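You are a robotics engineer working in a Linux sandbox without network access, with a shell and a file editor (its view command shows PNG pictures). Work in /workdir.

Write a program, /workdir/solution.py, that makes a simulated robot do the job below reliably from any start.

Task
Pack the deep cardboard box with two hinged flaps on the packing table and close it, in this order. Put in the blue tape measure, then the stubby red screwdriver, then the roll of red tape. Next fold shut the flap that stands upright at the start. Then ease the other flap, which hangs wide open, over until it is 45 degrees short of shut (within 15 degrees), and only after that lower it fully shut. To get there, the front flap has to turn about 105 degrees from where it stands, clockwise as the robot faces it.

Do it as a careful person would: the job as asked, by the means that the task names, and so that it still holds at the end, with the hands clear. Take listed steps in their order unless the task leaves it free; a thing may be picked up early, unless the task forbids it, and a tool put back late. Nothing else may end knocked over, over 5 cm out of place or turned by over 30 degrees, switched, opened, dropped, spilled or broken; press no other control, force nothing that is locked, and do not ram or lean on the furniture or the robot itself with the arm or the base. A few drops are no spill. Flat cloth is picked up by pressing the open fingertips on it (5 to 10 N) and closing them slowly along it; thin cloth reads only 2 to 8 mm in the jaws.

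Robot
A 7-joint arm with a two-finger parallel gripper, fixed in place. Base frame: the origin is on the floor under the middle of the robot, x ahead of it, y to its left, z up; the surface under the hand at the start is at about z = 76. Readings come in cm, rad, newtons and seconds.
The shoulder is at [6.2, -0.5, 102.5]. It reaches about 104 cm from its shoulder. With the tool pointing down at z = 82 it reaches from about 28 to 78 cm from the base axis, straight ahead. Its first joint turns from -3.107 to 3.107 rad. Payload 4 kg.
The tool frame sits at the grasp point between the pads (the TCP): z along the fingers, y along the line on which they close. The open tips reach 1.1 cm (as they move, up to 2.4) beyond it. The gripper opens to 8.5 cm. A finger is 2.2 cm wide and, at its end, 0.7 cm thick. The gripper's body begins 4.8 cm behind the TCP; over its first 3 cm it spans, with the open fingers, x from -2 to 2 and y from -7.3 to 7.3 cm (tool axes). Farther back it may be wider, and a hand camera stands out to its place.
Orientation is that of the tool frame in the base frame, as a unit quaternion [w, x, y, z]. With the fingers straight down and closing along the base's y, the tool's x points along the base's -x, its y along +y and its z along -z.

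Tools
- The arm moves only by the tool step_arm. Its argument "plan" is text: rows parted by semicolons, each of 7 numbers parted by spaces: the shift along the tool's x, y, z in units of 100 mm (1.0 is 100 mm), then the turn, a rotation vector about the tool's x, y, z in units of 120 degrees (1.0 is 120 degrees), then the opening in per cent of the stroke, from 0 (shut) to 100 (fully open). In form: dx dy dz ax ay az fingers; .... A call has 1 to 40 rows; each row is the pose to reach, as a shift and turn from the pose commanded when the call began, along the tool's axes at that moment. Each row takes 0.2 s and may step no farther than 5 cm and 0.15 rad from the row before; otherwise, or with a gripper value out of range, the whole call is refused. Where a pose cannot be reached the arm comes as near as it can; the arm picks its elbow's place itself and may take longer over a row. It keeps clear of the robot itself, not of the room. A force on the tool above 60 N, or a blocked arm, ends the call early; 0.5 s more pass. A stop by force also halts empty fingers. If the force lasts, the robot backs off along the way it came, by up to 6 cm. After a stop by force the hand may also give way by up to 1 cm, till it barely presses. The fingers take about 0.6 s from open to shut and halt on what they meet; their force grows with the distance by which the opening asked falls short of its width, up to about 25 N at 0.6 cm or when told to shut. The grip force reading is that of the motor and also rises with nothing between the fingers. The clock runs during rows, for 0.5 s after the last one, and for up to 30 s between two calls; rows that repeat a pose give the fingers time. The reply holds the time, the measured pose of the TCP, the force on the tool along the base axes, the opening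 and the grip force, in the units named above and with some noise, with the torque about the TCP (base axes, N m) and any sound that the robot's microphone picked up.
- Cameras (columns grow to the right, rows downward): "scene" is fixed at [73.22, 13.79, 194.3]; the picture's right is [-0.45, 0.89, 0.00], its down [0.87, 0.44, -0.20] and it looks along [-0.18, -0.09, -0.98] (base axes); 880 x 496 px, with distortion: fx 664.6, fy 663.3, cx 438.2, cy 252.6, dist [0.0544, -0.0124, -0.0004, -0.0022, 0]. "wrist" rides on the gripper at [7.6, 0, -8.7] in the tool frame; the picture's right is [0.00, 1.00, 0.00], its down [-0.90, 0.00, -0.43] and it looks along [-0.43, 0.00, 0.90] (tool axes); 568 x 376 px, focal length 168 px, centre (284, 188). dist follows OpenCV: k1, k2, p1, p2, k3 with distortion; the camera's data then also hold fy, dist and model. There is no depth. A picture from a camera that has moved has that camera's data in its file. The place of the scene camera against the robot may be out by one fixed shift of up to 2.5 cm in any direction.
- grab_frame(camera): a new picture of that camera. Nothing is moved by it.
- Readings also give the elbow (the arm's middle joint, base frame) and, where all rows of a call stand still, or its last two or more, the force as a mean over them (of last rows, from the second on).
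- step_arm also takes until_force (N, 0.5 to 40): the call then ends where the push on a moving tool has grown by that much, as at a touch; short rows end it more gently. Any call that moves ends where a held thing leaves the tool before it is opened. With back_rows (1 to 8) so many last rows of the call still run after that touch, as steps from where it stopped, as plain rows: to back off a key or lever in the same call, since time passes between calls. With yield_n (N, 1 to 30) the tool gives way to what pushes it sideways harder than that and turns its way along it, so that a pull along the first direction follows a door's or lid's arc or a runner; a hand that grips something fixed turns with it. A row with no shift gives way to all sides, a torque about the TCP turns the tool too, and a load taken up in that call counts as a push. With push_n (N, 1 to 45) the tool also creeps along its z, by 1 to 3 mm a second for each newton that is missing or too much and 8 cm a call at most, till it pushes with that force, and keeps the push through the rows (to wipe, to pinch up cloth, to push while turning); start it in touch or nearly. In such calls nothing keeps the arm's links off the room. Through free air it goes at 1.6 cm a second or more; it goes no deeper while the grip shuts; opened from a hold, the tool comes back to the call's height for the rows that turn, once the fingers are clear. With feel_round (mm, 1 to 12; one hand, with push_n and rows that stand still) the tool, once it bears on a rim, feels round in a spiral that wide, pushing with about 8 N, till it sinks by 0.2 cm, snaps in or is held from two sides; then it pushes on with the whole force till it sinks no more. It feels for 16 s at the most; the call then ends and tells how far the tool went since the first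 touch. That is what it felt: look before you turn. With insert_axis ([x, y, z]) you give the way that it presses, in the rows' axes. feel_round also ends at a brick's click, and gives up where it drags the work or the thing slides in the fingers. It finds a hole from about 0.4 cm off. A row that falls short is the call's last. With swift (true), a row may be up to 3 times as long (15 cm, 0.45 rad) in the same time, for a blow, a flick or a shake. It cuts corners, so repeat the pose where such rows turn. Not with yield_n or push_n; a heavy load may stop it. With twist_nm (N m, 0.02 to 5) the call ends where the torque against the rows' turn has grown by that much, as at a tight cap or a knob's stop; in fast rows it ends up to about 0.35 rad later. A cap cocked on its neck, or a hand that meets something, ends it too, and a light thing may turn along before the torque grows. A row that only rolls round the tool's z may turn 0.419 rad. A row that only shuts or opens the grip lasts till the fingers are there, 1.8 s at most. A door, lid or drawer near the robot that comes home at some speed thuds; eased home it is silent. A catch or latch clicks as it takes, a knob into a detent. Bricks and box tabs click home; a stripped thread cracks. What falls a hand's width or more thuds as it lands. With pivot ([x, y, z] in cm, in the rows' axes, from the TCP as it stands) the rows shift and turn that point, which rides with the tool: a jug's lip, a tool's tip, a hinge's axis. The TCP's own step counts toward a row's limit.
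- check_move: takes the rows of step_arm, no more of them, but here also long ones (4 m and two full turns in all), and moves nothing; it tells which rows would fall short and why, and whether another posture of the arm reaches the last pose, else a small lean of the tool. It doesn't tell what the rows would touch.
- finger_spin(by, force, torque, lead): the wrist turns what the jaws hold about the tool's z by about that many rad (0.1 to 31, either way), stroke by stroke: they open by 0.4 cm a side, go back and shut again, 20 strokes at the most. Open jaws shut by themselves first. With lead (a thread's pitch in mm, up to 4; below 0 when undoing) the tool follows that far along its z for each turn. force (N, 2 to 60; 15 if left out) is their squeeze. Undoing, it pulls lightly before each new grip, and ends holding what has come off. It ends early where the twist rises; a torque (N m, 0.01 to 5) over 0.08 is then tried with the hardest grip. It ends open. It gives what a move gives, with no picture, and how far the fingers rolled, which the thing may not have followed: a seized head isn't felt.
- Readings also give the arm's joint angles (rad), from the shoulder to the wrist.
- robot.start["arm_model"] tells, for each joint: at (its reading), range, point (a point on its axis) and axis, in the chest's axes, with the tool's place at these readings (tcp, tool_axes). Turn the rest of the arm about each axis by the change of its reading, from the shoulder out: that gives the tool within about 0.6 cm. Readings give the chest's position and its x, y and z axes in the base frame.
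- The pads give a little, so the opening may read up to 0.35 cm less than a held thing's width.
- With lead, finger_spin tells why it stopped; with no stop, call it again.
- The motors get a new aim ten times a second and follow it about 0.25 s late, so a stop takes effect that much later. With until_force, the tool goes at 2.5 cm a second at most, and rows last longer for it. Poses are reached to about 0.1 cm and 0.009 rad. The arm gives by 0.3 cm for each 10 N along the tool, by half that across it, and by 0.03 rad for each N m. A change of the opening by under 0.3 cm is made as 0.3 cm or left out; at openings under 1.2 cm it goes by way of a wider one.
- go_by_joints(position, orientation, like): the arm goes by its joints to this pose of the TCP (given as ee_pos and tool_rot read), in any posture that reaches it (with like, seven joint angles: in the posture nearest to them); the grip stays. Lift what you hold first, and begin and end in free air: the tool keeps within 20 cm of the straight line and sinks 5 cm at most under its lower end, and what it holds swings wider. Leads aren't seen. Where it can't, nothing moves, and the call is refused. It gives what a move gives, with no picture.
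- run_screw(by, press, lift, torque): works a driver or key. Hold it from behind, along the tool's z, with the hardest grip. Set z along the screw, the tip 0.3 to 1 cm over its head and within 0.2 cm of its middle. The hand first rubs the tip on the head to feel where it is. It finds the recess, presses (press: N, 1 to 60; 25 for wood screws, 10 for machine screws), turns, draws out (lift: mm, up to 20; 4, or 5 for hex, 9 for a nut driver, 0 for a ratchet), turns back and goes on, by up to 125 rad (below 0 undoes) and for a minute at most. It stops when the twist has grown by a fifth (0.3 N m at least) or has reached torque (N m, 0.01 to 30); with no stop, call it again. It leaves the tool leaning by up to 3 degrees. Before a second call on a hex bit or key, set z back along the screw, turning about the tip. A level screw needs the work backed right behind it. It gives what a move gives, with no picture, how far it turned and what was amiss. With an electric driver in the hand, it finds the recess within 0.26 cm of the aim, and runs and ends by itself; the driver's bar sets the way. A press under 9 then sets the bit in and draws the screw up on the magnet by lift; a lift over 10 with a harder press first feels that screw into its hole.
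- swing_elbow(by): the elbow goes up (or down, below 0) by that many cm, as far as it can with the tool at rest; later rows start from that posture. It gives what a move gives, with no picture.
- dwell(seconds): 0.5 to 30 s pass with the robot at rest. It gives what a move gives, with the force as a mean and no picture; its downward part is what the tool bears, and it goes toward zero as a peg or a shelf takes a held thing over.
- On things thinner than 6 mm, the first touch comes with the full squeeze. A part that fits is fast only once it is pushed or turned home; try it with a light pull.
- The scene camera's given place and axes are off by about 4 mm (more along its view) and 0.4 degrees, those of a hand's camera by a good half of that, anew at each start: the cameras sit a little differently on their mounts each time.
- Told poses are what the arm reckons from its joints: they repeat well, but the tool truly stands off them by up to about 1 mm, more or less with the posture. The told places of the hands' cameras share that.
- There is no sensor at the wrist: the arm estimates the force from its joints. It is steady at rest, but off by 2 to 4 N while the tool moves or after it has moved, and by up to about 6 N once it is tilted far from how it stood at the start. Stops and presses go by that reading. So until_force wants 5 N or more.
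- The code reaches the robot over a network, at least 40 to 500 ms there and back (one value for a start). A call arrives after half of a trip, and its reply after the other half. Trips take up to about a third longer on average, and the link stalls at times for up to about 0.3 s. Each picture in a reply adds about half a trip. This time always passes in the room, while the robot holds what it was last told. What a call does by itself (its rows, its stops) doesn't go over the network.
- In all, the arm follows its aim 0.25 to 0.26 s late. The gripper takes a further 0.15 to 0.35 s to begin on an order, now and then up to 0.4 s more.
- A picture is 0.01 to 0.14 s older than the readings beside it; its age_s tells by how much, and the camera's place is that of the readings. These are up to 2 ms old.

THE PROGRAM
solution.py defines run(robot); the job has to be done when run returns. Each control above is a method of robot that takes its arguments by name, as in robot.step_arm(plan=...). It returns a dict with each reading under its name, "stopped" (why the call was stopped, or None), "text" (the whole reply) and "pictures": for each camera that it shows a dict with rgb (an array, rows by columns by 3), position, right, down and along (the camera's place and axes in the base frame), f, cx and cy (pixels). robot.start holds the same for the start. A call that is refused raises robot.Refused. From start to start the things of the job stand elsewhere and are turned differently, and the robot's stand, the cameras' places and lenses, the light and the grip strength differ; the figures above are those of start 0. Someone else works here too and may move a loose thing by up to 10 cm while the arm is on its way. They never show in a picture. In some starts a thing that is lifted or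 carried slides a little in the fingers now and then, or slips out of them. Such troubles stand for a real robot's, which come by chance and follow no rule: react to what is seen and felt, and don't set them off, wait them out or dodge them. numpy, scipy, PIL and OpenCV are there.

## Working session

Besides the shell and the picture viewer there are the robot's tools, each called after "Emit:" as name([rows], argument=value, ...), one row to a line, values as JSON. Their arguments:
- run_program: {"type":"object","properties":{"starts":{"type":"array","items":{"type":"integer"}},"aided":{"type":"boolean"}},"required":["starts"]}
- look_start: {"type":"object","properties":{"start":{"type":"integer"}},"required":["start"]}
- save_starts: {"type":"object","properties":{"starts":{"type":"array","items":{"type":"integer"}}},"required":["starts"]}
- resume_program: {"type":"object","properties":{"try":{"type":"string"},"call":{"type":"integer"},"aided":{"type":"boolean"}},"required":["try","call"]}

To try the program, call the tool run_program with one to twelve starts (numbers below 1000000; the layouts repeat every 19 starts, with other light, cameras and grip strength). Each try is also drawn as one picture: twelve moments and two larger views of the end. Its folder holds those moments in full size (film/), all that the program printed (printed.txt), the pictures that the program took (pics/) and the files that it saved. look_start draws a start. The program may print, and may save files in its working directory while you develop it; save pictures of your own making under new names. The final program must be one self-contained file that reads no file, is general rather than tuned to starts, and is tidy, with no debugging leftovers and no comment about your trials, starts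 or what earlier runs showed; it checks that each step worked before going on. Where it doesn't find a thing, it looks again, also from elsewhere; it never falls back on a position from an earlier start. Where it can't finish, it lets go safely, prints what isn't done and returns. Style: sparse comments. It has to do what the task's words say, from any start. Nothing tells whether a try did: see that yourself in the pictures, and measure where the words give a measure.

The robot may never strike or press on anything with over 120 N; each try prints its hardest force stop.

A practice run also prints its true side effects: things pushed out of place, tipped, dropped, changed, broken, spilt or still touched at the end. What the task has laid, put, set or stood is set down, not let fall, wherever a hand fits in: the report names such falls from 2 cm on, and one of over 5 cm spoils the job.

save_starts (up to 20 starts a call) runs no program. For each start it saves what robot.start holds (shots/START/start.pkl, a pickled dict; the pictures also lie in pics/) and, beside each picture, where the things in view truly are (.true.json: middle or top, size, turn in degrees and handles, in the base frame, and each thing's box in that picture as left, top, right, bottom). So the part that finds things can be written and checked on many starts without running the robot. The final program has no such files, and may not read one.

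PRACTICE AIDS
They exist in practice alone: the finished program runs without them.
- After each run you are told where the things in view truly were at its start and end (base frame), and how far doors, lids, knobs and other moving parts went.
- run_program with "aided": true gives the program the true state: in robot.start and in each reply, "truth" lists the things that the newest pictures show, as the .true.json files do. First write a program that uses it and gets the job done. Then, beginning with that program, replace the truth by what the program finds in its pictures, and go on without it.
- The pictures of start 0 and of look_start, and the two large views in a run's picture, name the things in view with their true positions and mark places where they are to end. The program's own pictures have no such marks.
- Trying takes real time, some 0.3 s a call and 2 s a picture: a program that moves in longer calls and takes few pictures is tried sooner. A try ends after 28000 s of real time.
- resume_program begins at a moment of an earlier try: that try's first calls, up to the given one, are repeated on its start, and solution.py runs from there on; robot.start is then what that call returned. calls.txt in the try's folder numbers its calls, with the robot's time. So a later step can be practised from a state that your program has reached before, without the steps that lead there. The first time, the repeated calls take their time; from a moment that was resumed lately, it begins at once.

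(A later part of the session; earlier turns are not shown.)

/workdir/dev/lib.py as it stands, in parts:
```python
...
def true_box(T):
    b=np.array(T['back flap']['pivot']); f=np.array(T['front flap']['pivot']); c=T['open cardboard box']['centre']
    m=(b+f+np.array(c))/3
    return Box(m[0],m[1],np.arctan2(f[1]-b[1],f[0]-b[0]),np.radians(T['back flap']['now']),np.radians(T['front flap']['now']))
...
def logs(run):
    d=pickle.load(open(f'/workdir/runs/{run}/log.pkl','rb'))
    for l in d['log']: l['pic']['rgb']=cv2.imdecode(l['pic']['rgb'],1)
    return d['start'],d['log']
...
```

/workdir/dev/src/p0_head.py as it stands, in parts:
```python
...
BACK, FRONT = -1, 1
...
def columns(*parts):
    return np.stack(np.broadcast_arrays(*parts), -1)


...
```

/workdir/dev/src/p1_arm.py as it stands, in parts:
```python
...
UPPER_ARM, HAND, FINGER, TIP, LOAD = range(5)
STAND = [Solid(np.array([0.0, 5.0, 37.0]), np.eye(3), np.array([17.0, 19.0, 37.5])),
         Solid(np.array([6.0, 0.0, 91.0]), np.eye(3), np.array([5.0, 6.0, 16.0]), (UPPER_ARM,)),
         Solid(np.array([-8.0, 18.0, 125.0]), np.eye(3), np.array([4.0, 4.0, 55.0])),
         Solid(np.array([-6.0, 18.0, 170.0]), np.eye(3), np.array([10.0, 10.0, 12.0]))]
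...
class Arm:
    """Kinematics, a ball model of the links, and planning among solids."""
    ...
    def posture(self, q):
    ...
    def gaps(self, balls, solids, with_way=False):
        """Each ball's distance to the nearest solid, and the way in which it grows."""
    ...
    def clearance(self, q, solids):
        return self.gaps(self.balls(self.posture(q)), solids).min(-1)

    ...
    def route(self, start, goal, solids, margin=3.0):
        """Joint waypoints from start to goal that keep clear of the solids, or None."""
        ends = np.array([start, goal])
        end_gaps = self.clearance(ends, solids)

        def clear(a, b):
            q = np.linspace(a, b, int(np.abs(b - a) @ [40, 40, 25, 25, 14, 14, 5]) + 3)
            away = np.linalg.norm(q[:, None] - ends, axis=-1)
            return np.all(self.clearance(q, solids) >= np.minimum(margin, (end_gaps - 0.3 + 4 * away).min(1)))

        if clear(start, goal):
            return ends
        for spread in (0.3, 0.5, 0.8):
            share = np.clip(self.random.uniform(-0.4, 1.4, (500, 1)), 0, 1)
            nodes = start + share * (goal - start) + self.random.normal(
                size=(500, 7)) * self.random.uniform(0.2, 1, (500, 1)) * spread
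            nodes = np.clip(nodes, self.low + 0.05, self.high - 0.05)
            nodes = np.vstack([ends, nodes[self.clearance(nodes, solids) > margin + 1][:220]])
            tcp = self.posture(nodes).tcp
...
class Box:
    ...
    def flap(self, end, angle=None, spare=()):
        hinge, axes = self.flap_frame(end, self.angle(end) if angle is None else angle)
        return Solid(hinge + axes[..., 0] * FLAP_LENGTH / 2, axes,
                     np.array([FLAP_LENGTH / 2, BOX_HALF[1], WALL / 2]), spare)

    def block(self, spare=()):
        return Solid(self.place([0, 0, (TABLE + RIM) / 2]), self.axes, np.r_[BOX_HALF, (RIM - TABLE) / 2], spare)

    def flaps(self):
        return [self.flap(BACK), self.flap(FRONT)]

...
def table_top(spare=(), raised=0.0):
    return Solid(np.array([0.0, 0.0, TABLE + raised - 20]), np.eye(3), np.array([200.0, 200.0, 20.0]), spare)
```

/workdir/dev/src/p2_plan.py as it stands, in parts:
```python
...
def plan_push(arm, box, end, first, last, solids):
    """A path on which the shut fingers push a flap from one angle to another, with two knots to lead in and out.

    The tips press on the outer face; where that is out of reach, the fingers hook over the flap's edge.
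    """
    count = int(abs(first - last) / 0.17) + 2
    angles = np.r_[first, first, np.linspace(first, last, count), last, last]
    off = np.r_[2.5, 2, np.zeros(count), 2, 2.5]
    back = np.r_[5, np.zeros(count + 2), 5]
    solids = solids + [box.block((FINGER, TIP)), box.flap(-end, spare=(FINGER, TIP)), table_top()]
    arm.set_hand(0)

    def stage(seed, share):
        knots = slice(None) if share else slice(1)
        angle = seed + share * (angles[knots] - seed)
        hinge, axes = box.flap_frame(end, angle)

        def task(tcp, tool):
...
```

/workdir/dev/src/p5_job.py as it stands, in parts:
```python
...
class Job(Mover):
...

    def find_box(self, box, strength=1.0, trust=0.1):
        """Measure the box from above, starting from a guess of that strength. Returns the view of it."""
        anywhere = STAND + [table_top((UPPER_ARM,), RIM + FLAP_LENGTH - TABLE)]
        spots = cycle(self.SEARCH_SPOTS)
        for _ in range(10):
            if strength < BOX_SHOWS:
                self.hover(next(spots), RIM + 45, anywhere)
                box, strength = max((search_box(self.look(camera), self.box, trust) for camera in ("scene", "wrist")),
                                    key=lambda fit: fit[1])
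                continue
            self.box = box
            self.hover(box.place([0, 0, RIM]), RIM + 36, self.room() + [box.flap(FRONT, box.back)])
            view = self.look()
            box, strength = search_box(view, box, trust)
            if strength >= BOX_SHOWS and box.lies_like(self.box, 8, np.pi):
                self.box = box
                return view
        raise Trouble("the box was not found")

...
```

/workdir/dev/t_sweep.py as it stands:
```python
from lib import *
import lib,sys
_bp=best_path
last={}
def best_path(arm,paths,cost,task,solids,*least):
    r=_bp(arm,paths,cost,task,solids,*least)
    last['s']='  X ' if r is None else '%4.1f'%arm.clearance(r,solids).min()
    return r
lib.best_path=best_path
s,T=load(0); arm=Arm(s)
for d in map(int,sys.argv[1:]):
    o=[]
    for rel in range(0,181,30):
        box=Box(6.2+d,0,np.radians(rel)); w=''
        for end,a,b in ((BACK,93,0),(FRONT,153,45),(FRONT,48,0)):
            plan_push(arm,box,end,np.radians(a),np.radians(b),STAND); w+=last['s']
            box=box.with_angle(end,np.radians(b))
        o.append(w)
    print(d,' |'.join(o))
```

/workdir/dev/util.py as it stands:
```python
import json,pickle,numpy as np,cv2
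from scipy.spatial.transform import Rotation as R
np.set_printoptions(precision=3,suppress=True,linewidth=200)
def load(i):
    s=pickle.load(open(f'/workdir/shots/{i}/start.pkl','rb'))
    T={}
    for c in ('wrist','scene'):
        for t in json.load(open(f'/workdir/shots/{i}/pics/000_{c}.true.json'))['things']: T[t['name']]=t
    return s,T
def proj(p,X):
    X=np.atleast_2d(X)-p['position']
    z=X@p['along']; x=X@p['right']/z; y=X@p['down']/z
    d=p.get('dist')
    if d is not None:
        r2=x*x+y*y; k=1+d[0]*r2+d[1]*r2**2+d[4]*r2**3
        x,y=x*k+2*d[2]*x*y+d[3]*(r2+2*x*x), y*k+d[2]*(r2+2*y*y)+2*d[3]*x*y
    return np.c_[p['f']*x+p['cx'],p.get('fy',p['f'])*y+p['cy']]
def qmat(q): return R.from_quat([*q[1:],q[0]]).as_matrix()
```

```bash
cd /workdir; sed -n '/> pack:tape/,$p' runs/014_start18/dev.txt | cut -c1-200
```

```text
> pack:tape
> locate:tape
  #51 picture scene locate:tape
spot roll of tape NONE true [46.3, -17.3, 76.9] tilt 0
  #52 picture wrist locate:tape
spot roll of tape NONE true [46.3, -17.3, 76.9] tilt 0
  #53 go_b t136.0 [68.43, 4.91, 118.16] F[0.5, 0.4, 1.4] w4.75 g0 dq 0.01 
  #54 go_b t138.0 [52.59, -4.02, 120.66] F[1.5, -0.3, 0.9] w4.75 g0 dq 0.02 
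  #55 go_b t139.8 [34.87, -8.83, 117.81] F[1.1, 0.1, 2.2] w4.75 g0 dq 0.01 
  #56 picture scene locate:tape
spot roll of tape s0 m0.91 err 0.71 0deg true [46.3, -17.3, 76.9] tilt 0
> pick_up:tape
> approach:tape
best_path gap 5.00
  #57 step t142.3 [34.9, -8.82, 117.81] F[1.0, 0.1, 2.0] w8.51 g0 
  #58 go_b t144.2 [43.71, -12.6, 104.98] F[0.5, 1.0, 3.3] w8.51 g0 dq 0.01 
  #59 go_b t146.2 [46.49, -16.65, 89.18] F[0.2, 0.4, 1.9] w8.51 g0 dq 0.01 
  #60 picture wrist approach:tape
spot tape measure NONE true [70.9, -5.0, 79.7] tilt 1
spot screwdriver NONE true [72.5, 16.4, 78.0] tilt 0
spot roll of tape s0 m0.94 err 0.30 0deg true [46.3, -17.3, 76.9] tilt 0
best_path gap 5.00
  #61 step10 t152.6 [46.03, -17.33, 78.18] F[-0.5, 0.3, 2.7] w8.51 g0 
  #62 picture wrist approach:tape
fit_thing at grasp m0.88 moved 0.00
  #63 step t154.8 [46.04, -17.34, 78.22] F[-0.5, 0.3, 2.6] w6.16 g27 
best_path gap 2.74
  #64 step t158.5 [45.75, -17.23, 89.1] F[0.2, -0.4, 0.2] w6.16 g27 
> put_in:tape
  #65 go_b t161.3 [50.27, 2.81, 100.63] F[0.2, -1.9, 0.1] w6.16 g27 dq 0.01 
  #66 go_b t163.6 [56.85, 6.88, 110.23] F[1.2, -0.7, -0.1] w6.16 g27 dq 0.02 
  #67 go_b t165.3 [66.31, 6.56, 112.9] F[0.1, 0.2, 0.1] w6.16 g26 dq 0.01 
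  #68 go_b t167.1 [74.72, 5.2, 114.65] F[-0.5, -0.1, 0.8] w6.16 g27 dq 0.01 
  #69 go_b t168.9 [79.11, 9.56, 110.92] F[0.5, 1.2, 2.3] w6.16 g27 dq 0.01 
  #70 picture wrist put_in:tape
refit_box 0.49 err [0.14 0.29] -0.2deg
> set_down
  #71 step15 t181.4 [72.63, 5.66, 83.67] F[-1.0, 0.2, 1.6] w6.16 g27 
  #72 step6 t186.2 [72.65, 5.66, 78.63] F[-1.2, -0.6, 3.7] w6.16 g27 STOP[stopped in row 21: the force on the tool changed by as much as was asked; the commanded pose now lies on the row's line, as fa
  #73 step t186.9 [72.6, 5.63, 79.35] F[-0.1, -1.4, 0.8] w6.16 g27 
  #74 step6 t188.9 [72.65, 5.64, 78.61] F[-0.1, -0.9, 2.7] w6.16 g26 STOP[stopped in row 7: the force on the tool changed by as much as was asked; the commanded pose now lies on the row's line, as far
  #75 step t190.4 [72.65, 5.64, 78.61] F[0.2, -0.9, 2.5] w7.37 g0 
  #76 step t192.9 [74.43, 7.48, 89.36] F[-0.2, -0.5, 1.8] w7.37 g0 
  #77 picture wrist put_in:tape
spot_in_box roll of tape s0 m0.91 err 0.78 0deg true [72.8, 5.8, 77.3] tilt 0
  #78 step t197.0 [78.97, 9.69, 110.99] F[1.1, -1.0, 1.6] w7.37 g0 
put_in True
> fold (-1, 0, 5)
  #79 step t198.9 [78.94, 9.7, 110.98] F[1.0, -0.7, 1.7] w0.00 g21 
best_path gap 2.48
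  #80 go_b t201.4 [74.87, 5.72, 114.28] F[-0.7, -1.3, 0.3] w0.00 g22 dq 0.02 
  #81 go_b t204.4 [70.75, 0.24, 124.09] F[-2.0, 0.5, 2.0] w0.00 g22 dq 0.02 
  #82 go_b t206.6 [67.51, -9.85, 130.02] F[-1.5, 0.2, 1.7] w0.00 g22 dq 0.02 
  #83 go_b t208.0 [63.79, -21.4, 124.97] F[-0.4, 0.5, 1.8] w0.00 g22 dq 0.04 
  #84 step t215.4 [67.43, 1.18, 108.49] F[-2.5, 0.2, 3.7] w0.00 g22 
  #85 step t219.6 [67.2, 1.66, 106.01] F[-2.2, -0.1, 1.9] w0.00 g22 heard: thud
  #86 step t221.5 [68.14, -1.53, 112.53] F[-2.6, -0.4, 1.0] w0.00 g21 
> measure_flap
> find_box
  #87 go_b t224.8 [60.09, 4.35, 128.14] F[-0.4, -0.7, 0.5] w0.00 g21 dq 0.03 
  #88 picture wrist find_box
search_box 0.50 err [-0.24  0.02] 0.3deg
  #89 picture scene measure_flap
flap_angle 0 true [0.1, 150.7]
> fold (1, 45, 10)
  #90 step t228.2 [60.07, 4.33, 128.14] F[-0.4, -1.2, 1.2] w0.00 g22 
best_path gap 2.34
  #91 go_b t230.3 [60.94, 7.97, 124.94] F[0.4, -1.3, 2.3] w0.00 g22 dq 0.05 
  #92 go_b t232.1 [63.63, 12.26, 121.0] F[0.7, -1.7, 2.1] w0.00 g22 dq 0.05 
  #93 go_b t234.7 [73.05, 17.57, 119.02] F[2.0, -0.4, 0.5] w0.00 g21 dq 0.05 
  #94 go_by_joints REFUSED it found no way there; nothing moved
  #95 go_b t235.9 [74.55, 21.68, 115.71] F[2.5, -0.7, 1.2] w0.00 g22 dq 0.04 
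  #96 go_by_joints REFUSED it found no way there; nothing moved
  #97 go_b t237.1 [74.9, 24.4, 114.09] F[2.9, -0.3, -0.7] w0.00 g22 dq 0.04 
  #98 go_b t238.0 [75.01, 27.32, 113.11] F[3.0, -2.1, 8.7] w0.00 g22 dq 0.10 
  #99 go_by_joints REFUSED it found no way there; nothing moved
  #100 go_by_joints REFUSED it found no way there; nothing moved
  #101 go_b t239.1 [74.41, 30.99, 112.64] F[3.4, 4.9, 15.9] w0.00 g22 dq 0.07 
  #102 go_b t240.1 [73.99, 35.18, 109.67] F[3.0, 5.3, 7.9] w0.00 g22 dq 0.09 
  #103 go_b t241.4 [71.4, 44.3, 102.84] F[1.1, 1.4, 0.6] w0.00 g22 dq 0.05 
  #104 step t250.1 [70.57, 19.17, 117.54] F[3.8, 0.7, -0.3] w0.00 g22 
  #105 step t254.4 [70.86, 16.97, 116.15] F[2.7, 1.2, 0.1] w0.00 g22 
  #106 step t256.2 [69.91, 22.52, 119.39] F[1.9, -0.4, 0.2] w0.00 g22 
> measure_flap
> find_box
  #107 go_b t258.4 [62.8, 12.73, 124.56] F[1.8, 0.5, 1.4] w0.00 g22 dq 0.03 
  #108 go_b t261.2 [60.19, 4.42, 128.08] F[0.2, 0.5, 1.8] w0.00 g22 dq 0.02 
  #109 picture wrist find_box
search_box 0.46 err [ 9.35 -9.59] -89.4deg
  #110 go_b t266.2 [74.44, 9.25, 125.48] F[-1.2, -0.6, 1.0] w0.00 g22 dq 0.04 
  #111 picture wrist find_box
search_box 0.63 err [ 9.36 10.04] 90.0deg
  #112 go_b t270.8 [56.19, 7.36, 128.18] F[0.1, 0.8, 2.5] w0.00 g22 dq 0.00 
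  #113 picture wrist find_box
search_box 0.45 err [ 9.24 10.61] 90.2deg
  #114 picture scene measure_flap
flap_angle 68 true [-0.0, 170.0]
best_path gap 2.41
  #115 go_b t276.5 [50.3, 3.51, 127.13] F[0.4, -0.8, 1.5] w0.00 g22 dq 0.01 
  #116 step t279.9 [58.49, 4.98, 119.44] F[-1.0, -0.6, 1.8] w0.00 g22 
  #117 step t284.2 [60.49, 5.35, 117.79] F[-0.9, -1.2, 2.0] w0.00 g22 
  #118 step t286.0 [57.33, 4.71, 124.25] F[0.7, -0.5, 1.3] w0.00 g22 
> measure_flap
> find_box
  #119 go_b t288.9 [55.65, 7.23, 128.07] F[0.6, -0.9, 0.9] w0.00 g22 dq 0.00 
  #120 picture wrist find_box
search_box 0.43 err [ 9.37 10.88] 90.0deg
  #121 picture scene measure_flap
flap_angle 68 true [-0.0, 170.0]
best_path gap 2.43
  #122 go_b t293.0 [49.15, 13.93, 127.18] F[-0.2, -1.4, 1.8] w0.00 g22 dq 0.04 
  #123 step t296.4 [57.37, 13.62, 119.45] F[-1.0, -0.2, -0.1] w0.00 g21 
  #124 step t300.8 [59.54, 13.31, 117.81] F[-1.7, -0.4, 1.3] w0.00 g22 
  #125 step t302.7 [56.29, 13.78, 124.32] F[-0.1, 0.0, -0.7] w0.00 g22 
> measure_flap
> find_box
  #126 go_b t303.9 [55.36, 7.32, 128.08] F[0.8, 0.7, 1.2] w0.00 g22 dq 0.01 
  #127 picture wrist find_box
search_box 0.43 err [ 9.27 10.65] 89.9deg
  #128 picture scene measure_flap
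flap_angle 68 true [-0.0, 170.0]
best_path gap 2.43
  #129 go_b t308.3 [49.96, 9.06, 127.11] F[0.5, -0.7, 1.9] w0.00 g21 dq 0.06 
  #130 step t311.7 [58.27, 8.04, 119.4] F[-0.7, 0.1, 2.7] w0.00 g22 
  #131 step t316.1 [60.34, 7.81, 117.78] F[-0.7, -0.1, 2.9] w0.00 g22 
  #132 step t317.8 [57.12, 8.43, 124.24] F[-0.6, -0.6, 0.7] w0.00 g22 
> measure_flap
> find_box
  #133 go_b t319.6 [55.64, 7.25, 128.18] F[1.0, 0.8, 1.8] w0.00 g22 dq 0.00 
  #134 picture wrist find_box
search_box 0.43 err [ 9.39 10.9 ] 90.0deg
  #135 picture scene measure_flap
flap_angle 67 true [-0.0, 170.0]
> let_go
```

View /workdir/runs/014_start18/film.png

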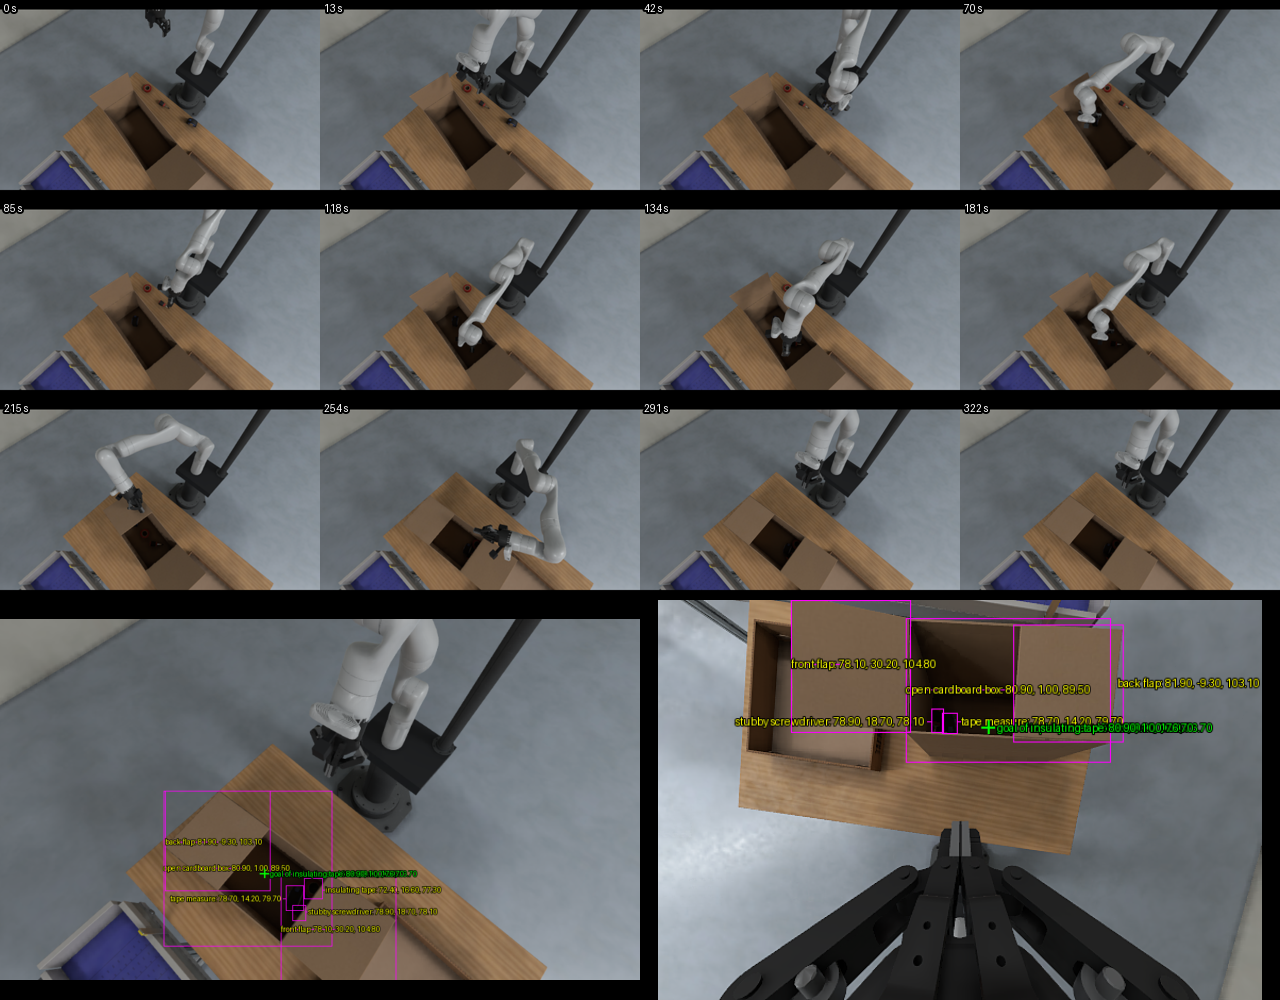

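```bash
cd /workdir; sed -n '88,104p' runs/014_start18/calls.txt | cut -c1-420; ls runs/014_start18
```

```text
88 224.8 s grab_frame
89 226.8 s grab_frame
90 228.2 s step_arm
91 230.3 s go_by_joints
92 232.1 s go_by_joints
93 234.7 s go_by_joints
94 235.9 s go_by_joints
95 237.1 s go_by_joints
96 238.0 s go_by_joints
97 239.1 s go_by_joints
98 240.1 s go_by_joints
99 241.4 s go_by_joints
100 250.1 s step_arm
101 254.4 s step_arm
102 256.2 s step_arm
103 258.4 s go_by_joints
104 261.2 s go_by_joints
calls.txt
dev.txt
film
film.png
log.pkl
pics
printed.txt
solution.py
```

```bash
cd /workdir/dev; export OMP_NUM_THREADS=1; cat > d8.py <<'E'
from lib import *
st,L=logs('014_start18'); arm=Arm(st)
l=[l for l in L if l['n']==88][0]; box=true_box(l['truth']); q=np.array(l['state']['joint angles'])
room=STAND+[box.block(),*box.flaps(),table_top(raised=8)]
for k in range(6):
    p=plan_push(arm,box,FRONT,np.radians(153),np.radians(45),STAND)
    r=arm.route(q,p[0],room)
    d=np.vstack([np.linspace(a,b,60) for a,b in zip(r,r[1:])])
    print(arm.posture(p[0]).tcp.round(),'goal gaps',np.array([arm.clearance(p[0],[s]) for s in room]).round(1),'route',len(r),np.array([arm.clearance(d,[s]).min() for s in room]).round(1))
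E
python d8.py; grep search_tray ../runs/014*/dev.txt
```

```text
[ 72.  44. 103.] goal gaps [18.6 32.  11.4 52.3 14.4 35.8  6.6 -5. ] route 5 [18.6 31.4 11.4 19.7  4.7 16.3 -2.8 -5. ]
[ 72.  44. 103.] goal gaps [20.8 32.2 12.4 51.5 14.1 33.1  6.5 -5.2] route 4 [20.8 31.5 12.4 19.7 14.  21.   3.5 -5.2]
[ 72.  44. 103.] goal gaps [19.2 32.1 11.5 52.1 13.9 35.1  6.5 -4.6] route 4 [19.2 31.1 11.5 19.7  7.8 16.4 -2.3 -4.6]
[ 72.  44. 103.] goal gaps [22.  32.1 12.1 51.  12.  31.3  6.4 -5.3] route 6 [22.  31.1 11.8 19.7 12.  20.4  0.2 -5.3]
[ 72.  44. 103.] goal gaps [19.3 32.  11.8 52.1 15.  35.6  6.6 -5.3] route 5 [19.3 31.4 11.8 19.7  6.8 15.  -2.2 -5.3]
[ 71.  45. 103.] goal gaps [21.5 32.4 11.2 51.1 15.9 36.4  6.2 -1.8] route 6 [21.5 30.5 10.9 19.7  2.6  9.9  2.6 -1.8]
../runs/014_start1/dev.txt:search_tray [108.  -9.  81.]
../runs/014_start11/dev.txt:search_tray [71. 54. 81.]
../runs/014_start12/dev.txt:search_tray [60. 77. 81.]
../runs/014_start13/dev.txt:search_tray [91. 70. 81.]
../runs/014_start14/dev.txt:search_tray none
../runs/014_start15/dev.txt:search_tray [68. 67. 81.]
../runs/014_start16/dev.txt:search_tray [70. 29. 81.]
../runs/014_start17/dev.txt:search_tray [75. 57. 81.]
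../runs/014_start18/dev.txt:search_tray none
../runs/014_start4/dev.txt:search_tray [75. 54. 81.]
```

```bash
cd /workdir/dev; export OMP_NUM_THREADS=1; python - <<'E'
s=open('src/p1_arm.py').read()
a=s.index("        ends = np.array([start, goal])"); b=s.index("        if clear(start, goal):")
s=s[:a]+'''        def gaps(q):
            balls = self.balls(self.posture(q))
            return columns(*(self.gaps(balls, [solid]).min(-1) for solid in solids))

        def clear(a, b):
            """Near its ends, the route may be as close to a solid as they are."""
            q = np.linspace(a, b, int(np.abs(b - a) @ [40, 40, 25, 25, 14, 14, 5]) + 3)
            away = np.linalg.norm(q[:, None] - ends, axis=-1, keepdims=True)
            return np.all(gaps(q) >= np.minimum(margin, (end_gaps - 0.3 + 4 * away).min(1)))

        ends = np.array([start, goal])
        end_gaps = gaps(ends)
'''+s[b:]
open('src/p1_arm.py','w').write(s)
s=open('src/p2_plan.py').read()
s=s.replace("box.flap(-end, spare=(FINGER, TIP)), table_top()]","box.flap(-end, spare=(FINGER, TIP)), table_top(raised=8)]")
open('src/p2_plan.py','w').write(s)
s=open('src/p5_job.py').read()
s=s.replace("strength=1.0, trust=0.1)","strength=1.0, trust=0.25)")
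open('src/p5_job.py','w').write(s)
E
python d8.py; (python t_sweep.py 38 46 54   > /tmp/o1 &  python t_sweep.py 62 70 78 84 > /tmp/o2; wait); cat /tmp/o1 /tmp/o2; cd ..; grep -h -E "refit_box|spot_in_box|at grasp" runs/014*/dev.txt | cut -c1-100 | sort | awk '{print}' | head -120
```

```text
[ 71.  45. 104.] goal gaps [22.8 32.7 11.4 50.5 16.3 36.9  5.9  2.9] route 6 [22.8 31.4 10.2 19.7 15.9 17.8  5.6  2.9]
[ 71.  45. 104.] goal gaps [23.1 32.6 12.2 50.3 15.9 35.7  5.8  2.7] route 5 [23.1 31.5 12.1 19.7 15.9 22.   3.5  2.7]
[ 71.  45. 104.] goal gaps [23.4 32.4 12.4 50.  15.6 35.   5.8  2.7] route 4 [23.4 31.  12.4 19.7 13.8 18.6  4.5  2.7]
[ 71.  45. 104.] goal gaps [21.8 32.7 11.3 51.  15.7 36.2  5.9  2.7] route 7 [21.8 31.2 10.4 19.7 14.8 18.9  3.   2.7]
[ 71.  45. 104.] goal gaps [22.4 32.7 11.3 50.7 16.4 37.1  5.9  2.7] route 7 [22.2 31.3 10.6 19.7 11.3 17.   3.2  2.7]
[ 71.  45. 104.] goal gaps [22.3 32.7 11.1 50.7 16.1 36.8  5.9  2.7] route 6 [22.3 30.6 10.8 19.7  4.2 11.2  4.   2.7]
38  2.5 1.0 2.6 | 2.4 1.9 2.5 | 2.5 2.1 2.7 | 2.3 2.4 2.7 | 2.2 2.0 2.6 | 2.0 0.9 2.7 |  X  1.5 2.7
46  2.4 0.6 2.6 | 2.4 1.8 2.6 | 2.5 2.1 2.6 | 2.4 2.4 2.6 | 2.2 2.4 2.5 | 1.9 1.9 2.7 | 1.1 2.2 2.8
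54  2.5 0.4 2.4 | 2.5 1.2 2.5 | 2.2 2.1 2.5 | 2.2 2.4 2.7 | 2.2 2.5 2.6 | 1.5 2.3 2.7 | 0.6 2.2 2.7
62  2.6  X  2.1 | 2.5 0.9 2.2 | 2.4 2.0 2.3 | 2.3 2.3 2.7 | 2.1 2.5 2.6 | 1.4 2.4 2.6 | 0.3 2.3 2.9
70  2.5  X  1.7 | 2.4 0.5 1.9 | 2.5 2.0 2.3 | 2.4 2.4 2.7 | 2.0 2.5 2.6 | 0.7 2.4 2.7 |  X  2.3 3.3
78  2.6  X  1.6 | 2.5  X  1.5 | 2.3 1.5 1.8 | 2.2 2.1 2.6 | 1.8 2.4 2.6 | 0.4 2.3 2.7 |  X  2.2 3.5
84  2.4  X  1.5 | 2.4  X  1.4 | 2.5 1.2 2.0 | 2.3 2.3 2.4 | 1.5 2.5 2.7 |  X  2.5 2.7 |  X  2.3 3.4
fit_thing at grasp m0.44 moved 4.00
fit_thing at grasp m0.54 moved 3.97
fit_thing at grasp m0.54 moved 3.98
fit_thing at grasp m0.55 moved 4.00
fit_thing at grasp m0.83 moved 0.11
fit_thing at grasp m0.87 moved 0.40
fit_thing at grasp m0.87 moved 0.47
fit_thing at grasp m0.88 moved 0.00
fit_thing at grasp m0.88 moved 0.00
fit_thing at grasp m0.88 moved 0.00
fit_thing at grasp m0.89 moved 0.05
fit_thing at grasp m0.89 moved 0.25
fit_thing at grasp m0.90 moved 0.00
fit_thing at grasp m0.91 moved 0.00
fit_thing at grasp m0.91 moved 0.05
fit_thing at grasp m0.91 moved 0.21
fit_thing at grasp m0.91 moved 0.22
fit_thing at grasp m0.92 moved 0.05
fit_thing at grasp m0.92 moved 0.14
fit_thing at grasp m0.92 moved 0.15
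fit_thing at grasp m0.93 moved 0.00
fit_thing at grasp m0.93 moved 0.10
fit_thing at grasp m0.94 moved 0.05
fit_thing at grasp m0.94 moved 0.05
fit_thing at grasp m0.94 moved 0.10
fit_thing at grasp m0.94 moved 0.10
fit_thing at grasp m0.94 moved 0.41
fit_thing at grasp m0.95 moved 0.00
fit_thing at grasp m0.95 moved 0.05
fit_thing at grasp m0.95 moved 0.10
fit_thing at grasp m0.95 moved 0.11
fit_thing at grasp m0.96 moved 0.11
fit_thing at grasp m0.97 moved 0.10
fit_thing at grasp m0.98 moved 0.10
refit_box 0.34 err [0.56 0.04] -1.2deg
refit_box 0.38 err [ 0.08 -0.11] 0.1deg
refit_box 0.39 err [ 0.88 -0.03] 0.2deg
refit_box 0.41 err [0.12 0.04] -0.5deg
refit_box 0.42 err [ 0.8  -0.41] 0.5deg
refit_box 0.43 err [ 0.25 -0.08] 0.2deg
refit_box 0.43 err [-0.19  0.17] 0.1deg
refit_box 0.44 err [ 0.69 -0.1 ] -0.3deg
refit_box 0.44 err [-0.81  0.29] 0.2deg
refit_box 0.45 err [-0.81 -0.11] 0.0deg
refit_box 0.46 err [ 0.11 -0.25] 0.4deg
refit_box 0.46 err [0.43 0.12] -0.4deg
refit_box 0.47 err [ 0.58 -0.03] -0.0deg
refit_box 0.47 err [1.12 0.03] -0.6deg
refit_box 0.48 err [0.29 0.02] 0.0deg
refit_box 0.49 err [ 0.09 -0.34] 0.2deg
refit_box 0.49 err [0.14 0.29] -0.2deg
refit_box 0.50 err [-0.07 -0.08] 0.1deg
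refit_box 0.50 err [-0.13 -0.04] -0.3deg
refit_box 0.50 err [-0.15 -0.03] -0.0deg
refit_box 0.50 err [-0.28  0.25] 0.3deg
refit_box 0.50 err [0.69 0.4 ] 0.1deg
refit_box 0.51 err [ 0.92 -0.04] -0.2deg
refit_box 0.52 err [ 0.13 -0.26] 0.2deg
refit_box 0.53 err [-0.9  -0.03] 0.1deg
refit_box 0.54 err [-0.26  0.36] -0.1deg
refit_box 0.55 err [0.7  0.11] -0.4deg
refit_box 0.56 err [-0.28 -0.01] 0.2deg
refit_box 0.57 err [-0.14  0.06] -0.4deg
refit_box 0.57 err [0.43 0.06] -0.4deg
spot_in_box roll of tape s0 m0.74 err 0.46 0deg true [58.3, 22.5, 77.3] tilt 0
spot_in_box roll of tape s0 m0.76 err 0.32 0deg true [76.3, -6.0, 77.3] tilt 0
spot_in_box roll of tape s0 m0.87 err 0.00 0deg true [70.8, -17.7, 77.3] tilt 0
spot_in_box roll of tape s0 m0.87 err 0.10 0deg true [87.0, -10.3, 77.3] tilt 0
spot_in_box roll of tape s0 m0.87 err 0.32 0deg true [76.5, -19.2, 77.3] tilt 0
spot_in_box roll of tape s0 m0.87 err 0.54 0deg true [44.6, -15.6, 77.3] tilt 0
spot_in_box roll of tape s0 m0.89 err 0.15 0deg true [75.8, 16.5, 77.3] tilt 0
spot_in_box roll of tape s0 m0.91 err 0.78 0deg true [72.8, 5.8, 77.3] tilt 0
spot_in_box roll of tape s0 m0.93 err 0.50 0deg true [74.1, 6.0, 77.3] tilt 0
spot_in_box roll of tape s1 m0.73 err 0.72 -132deg true [48.9, 36.9, 77.3] tilt 0
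spot_in_box screwdriver s0 m0.69 err 0.22 5deg true [67.9, -12.9, 78.0] tilt 0
spot_in_box screwdriver s0 m0.71 err 0.61 5deg true [72.5, 16.4, 78.0] tilt 0
spot_in_box screwdriver s0 m0.75 err 0.29 4deg true [76.7, -8.2, 78.0] tilt 0
spot_in_box screwdriver s0 m0.76 err 0.07 2deg true [76.4, 27.4, 78.0] tilt 22
spot_in_box screwdriver s0 m0.77 err 0.18 2deg true [47.7, 22.1, 78.0] tilt 0
spot_in_box screwdriver s0 m0.79 err 0.23 -3deg true [45.5, 26.4, 78.0] tilt 0
spot_in_box screwdriver s0 m0.83 err 0.43 -2deg true [74.9, 17.0, 78.0] tilt 0
spot_in_box screwdriver s0 m0.86 err 0.28 -0deg true [88.4, -0.6, 78.0] tilt 0
spot_in_box screwdriver s0 m0.87 err 0.04 -1deg true [76.1, -8.5, 78.0] tilt 0
spot_in_box screwdriver s0 m0.87 err 0.33 -5deg true [44.7, -25.9, 78.1] tilt 42
spot_in_box tape measure s0 m0.62 err 0.78 -1deg true [70.9, -5.0, 79.7] tilt 1
spot_in_box tape measure s0 m0.69 err 0.25 -0deg true [45.1, -4.4, 79.7] tilt 1
spot_in_box tape measure s0 m0.73 err 0.50 -1deg true [74.8, 5.8, 79.7] tilt 1
spot_in_box tape measure s0 m0.76 err 0.20 -2deg true [63.1, -25.5, 79.7] tilt 1
spot_in_box tape measure s0 m0.82 err 0.18 -4deg true [87.1, -18.7, 79.7] tilt 1
spot_in_box tape measure s0 m0.85 err 0.50 4deg true [82.9, 1.4, 79.7] tilt 1
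spot_in_box tape measure s0 m0.86 err 0.50 -1deg true [78.9, -28.7, 79.7] tilt 1
spot_in_box tape measure s0 m0.88 err 0.10 -4deg true [54.9, 46.1, 79.7] tilt 1
spot_in_box tape measure s0 m0.88 err 0.32 -0deg true [69.2, 24.0, 79.7] tilt 1
spot_in_box tape measure s0 m0.90 err 0.45 5deg true [74.7, -5.0, 79.7] tilt 1
```

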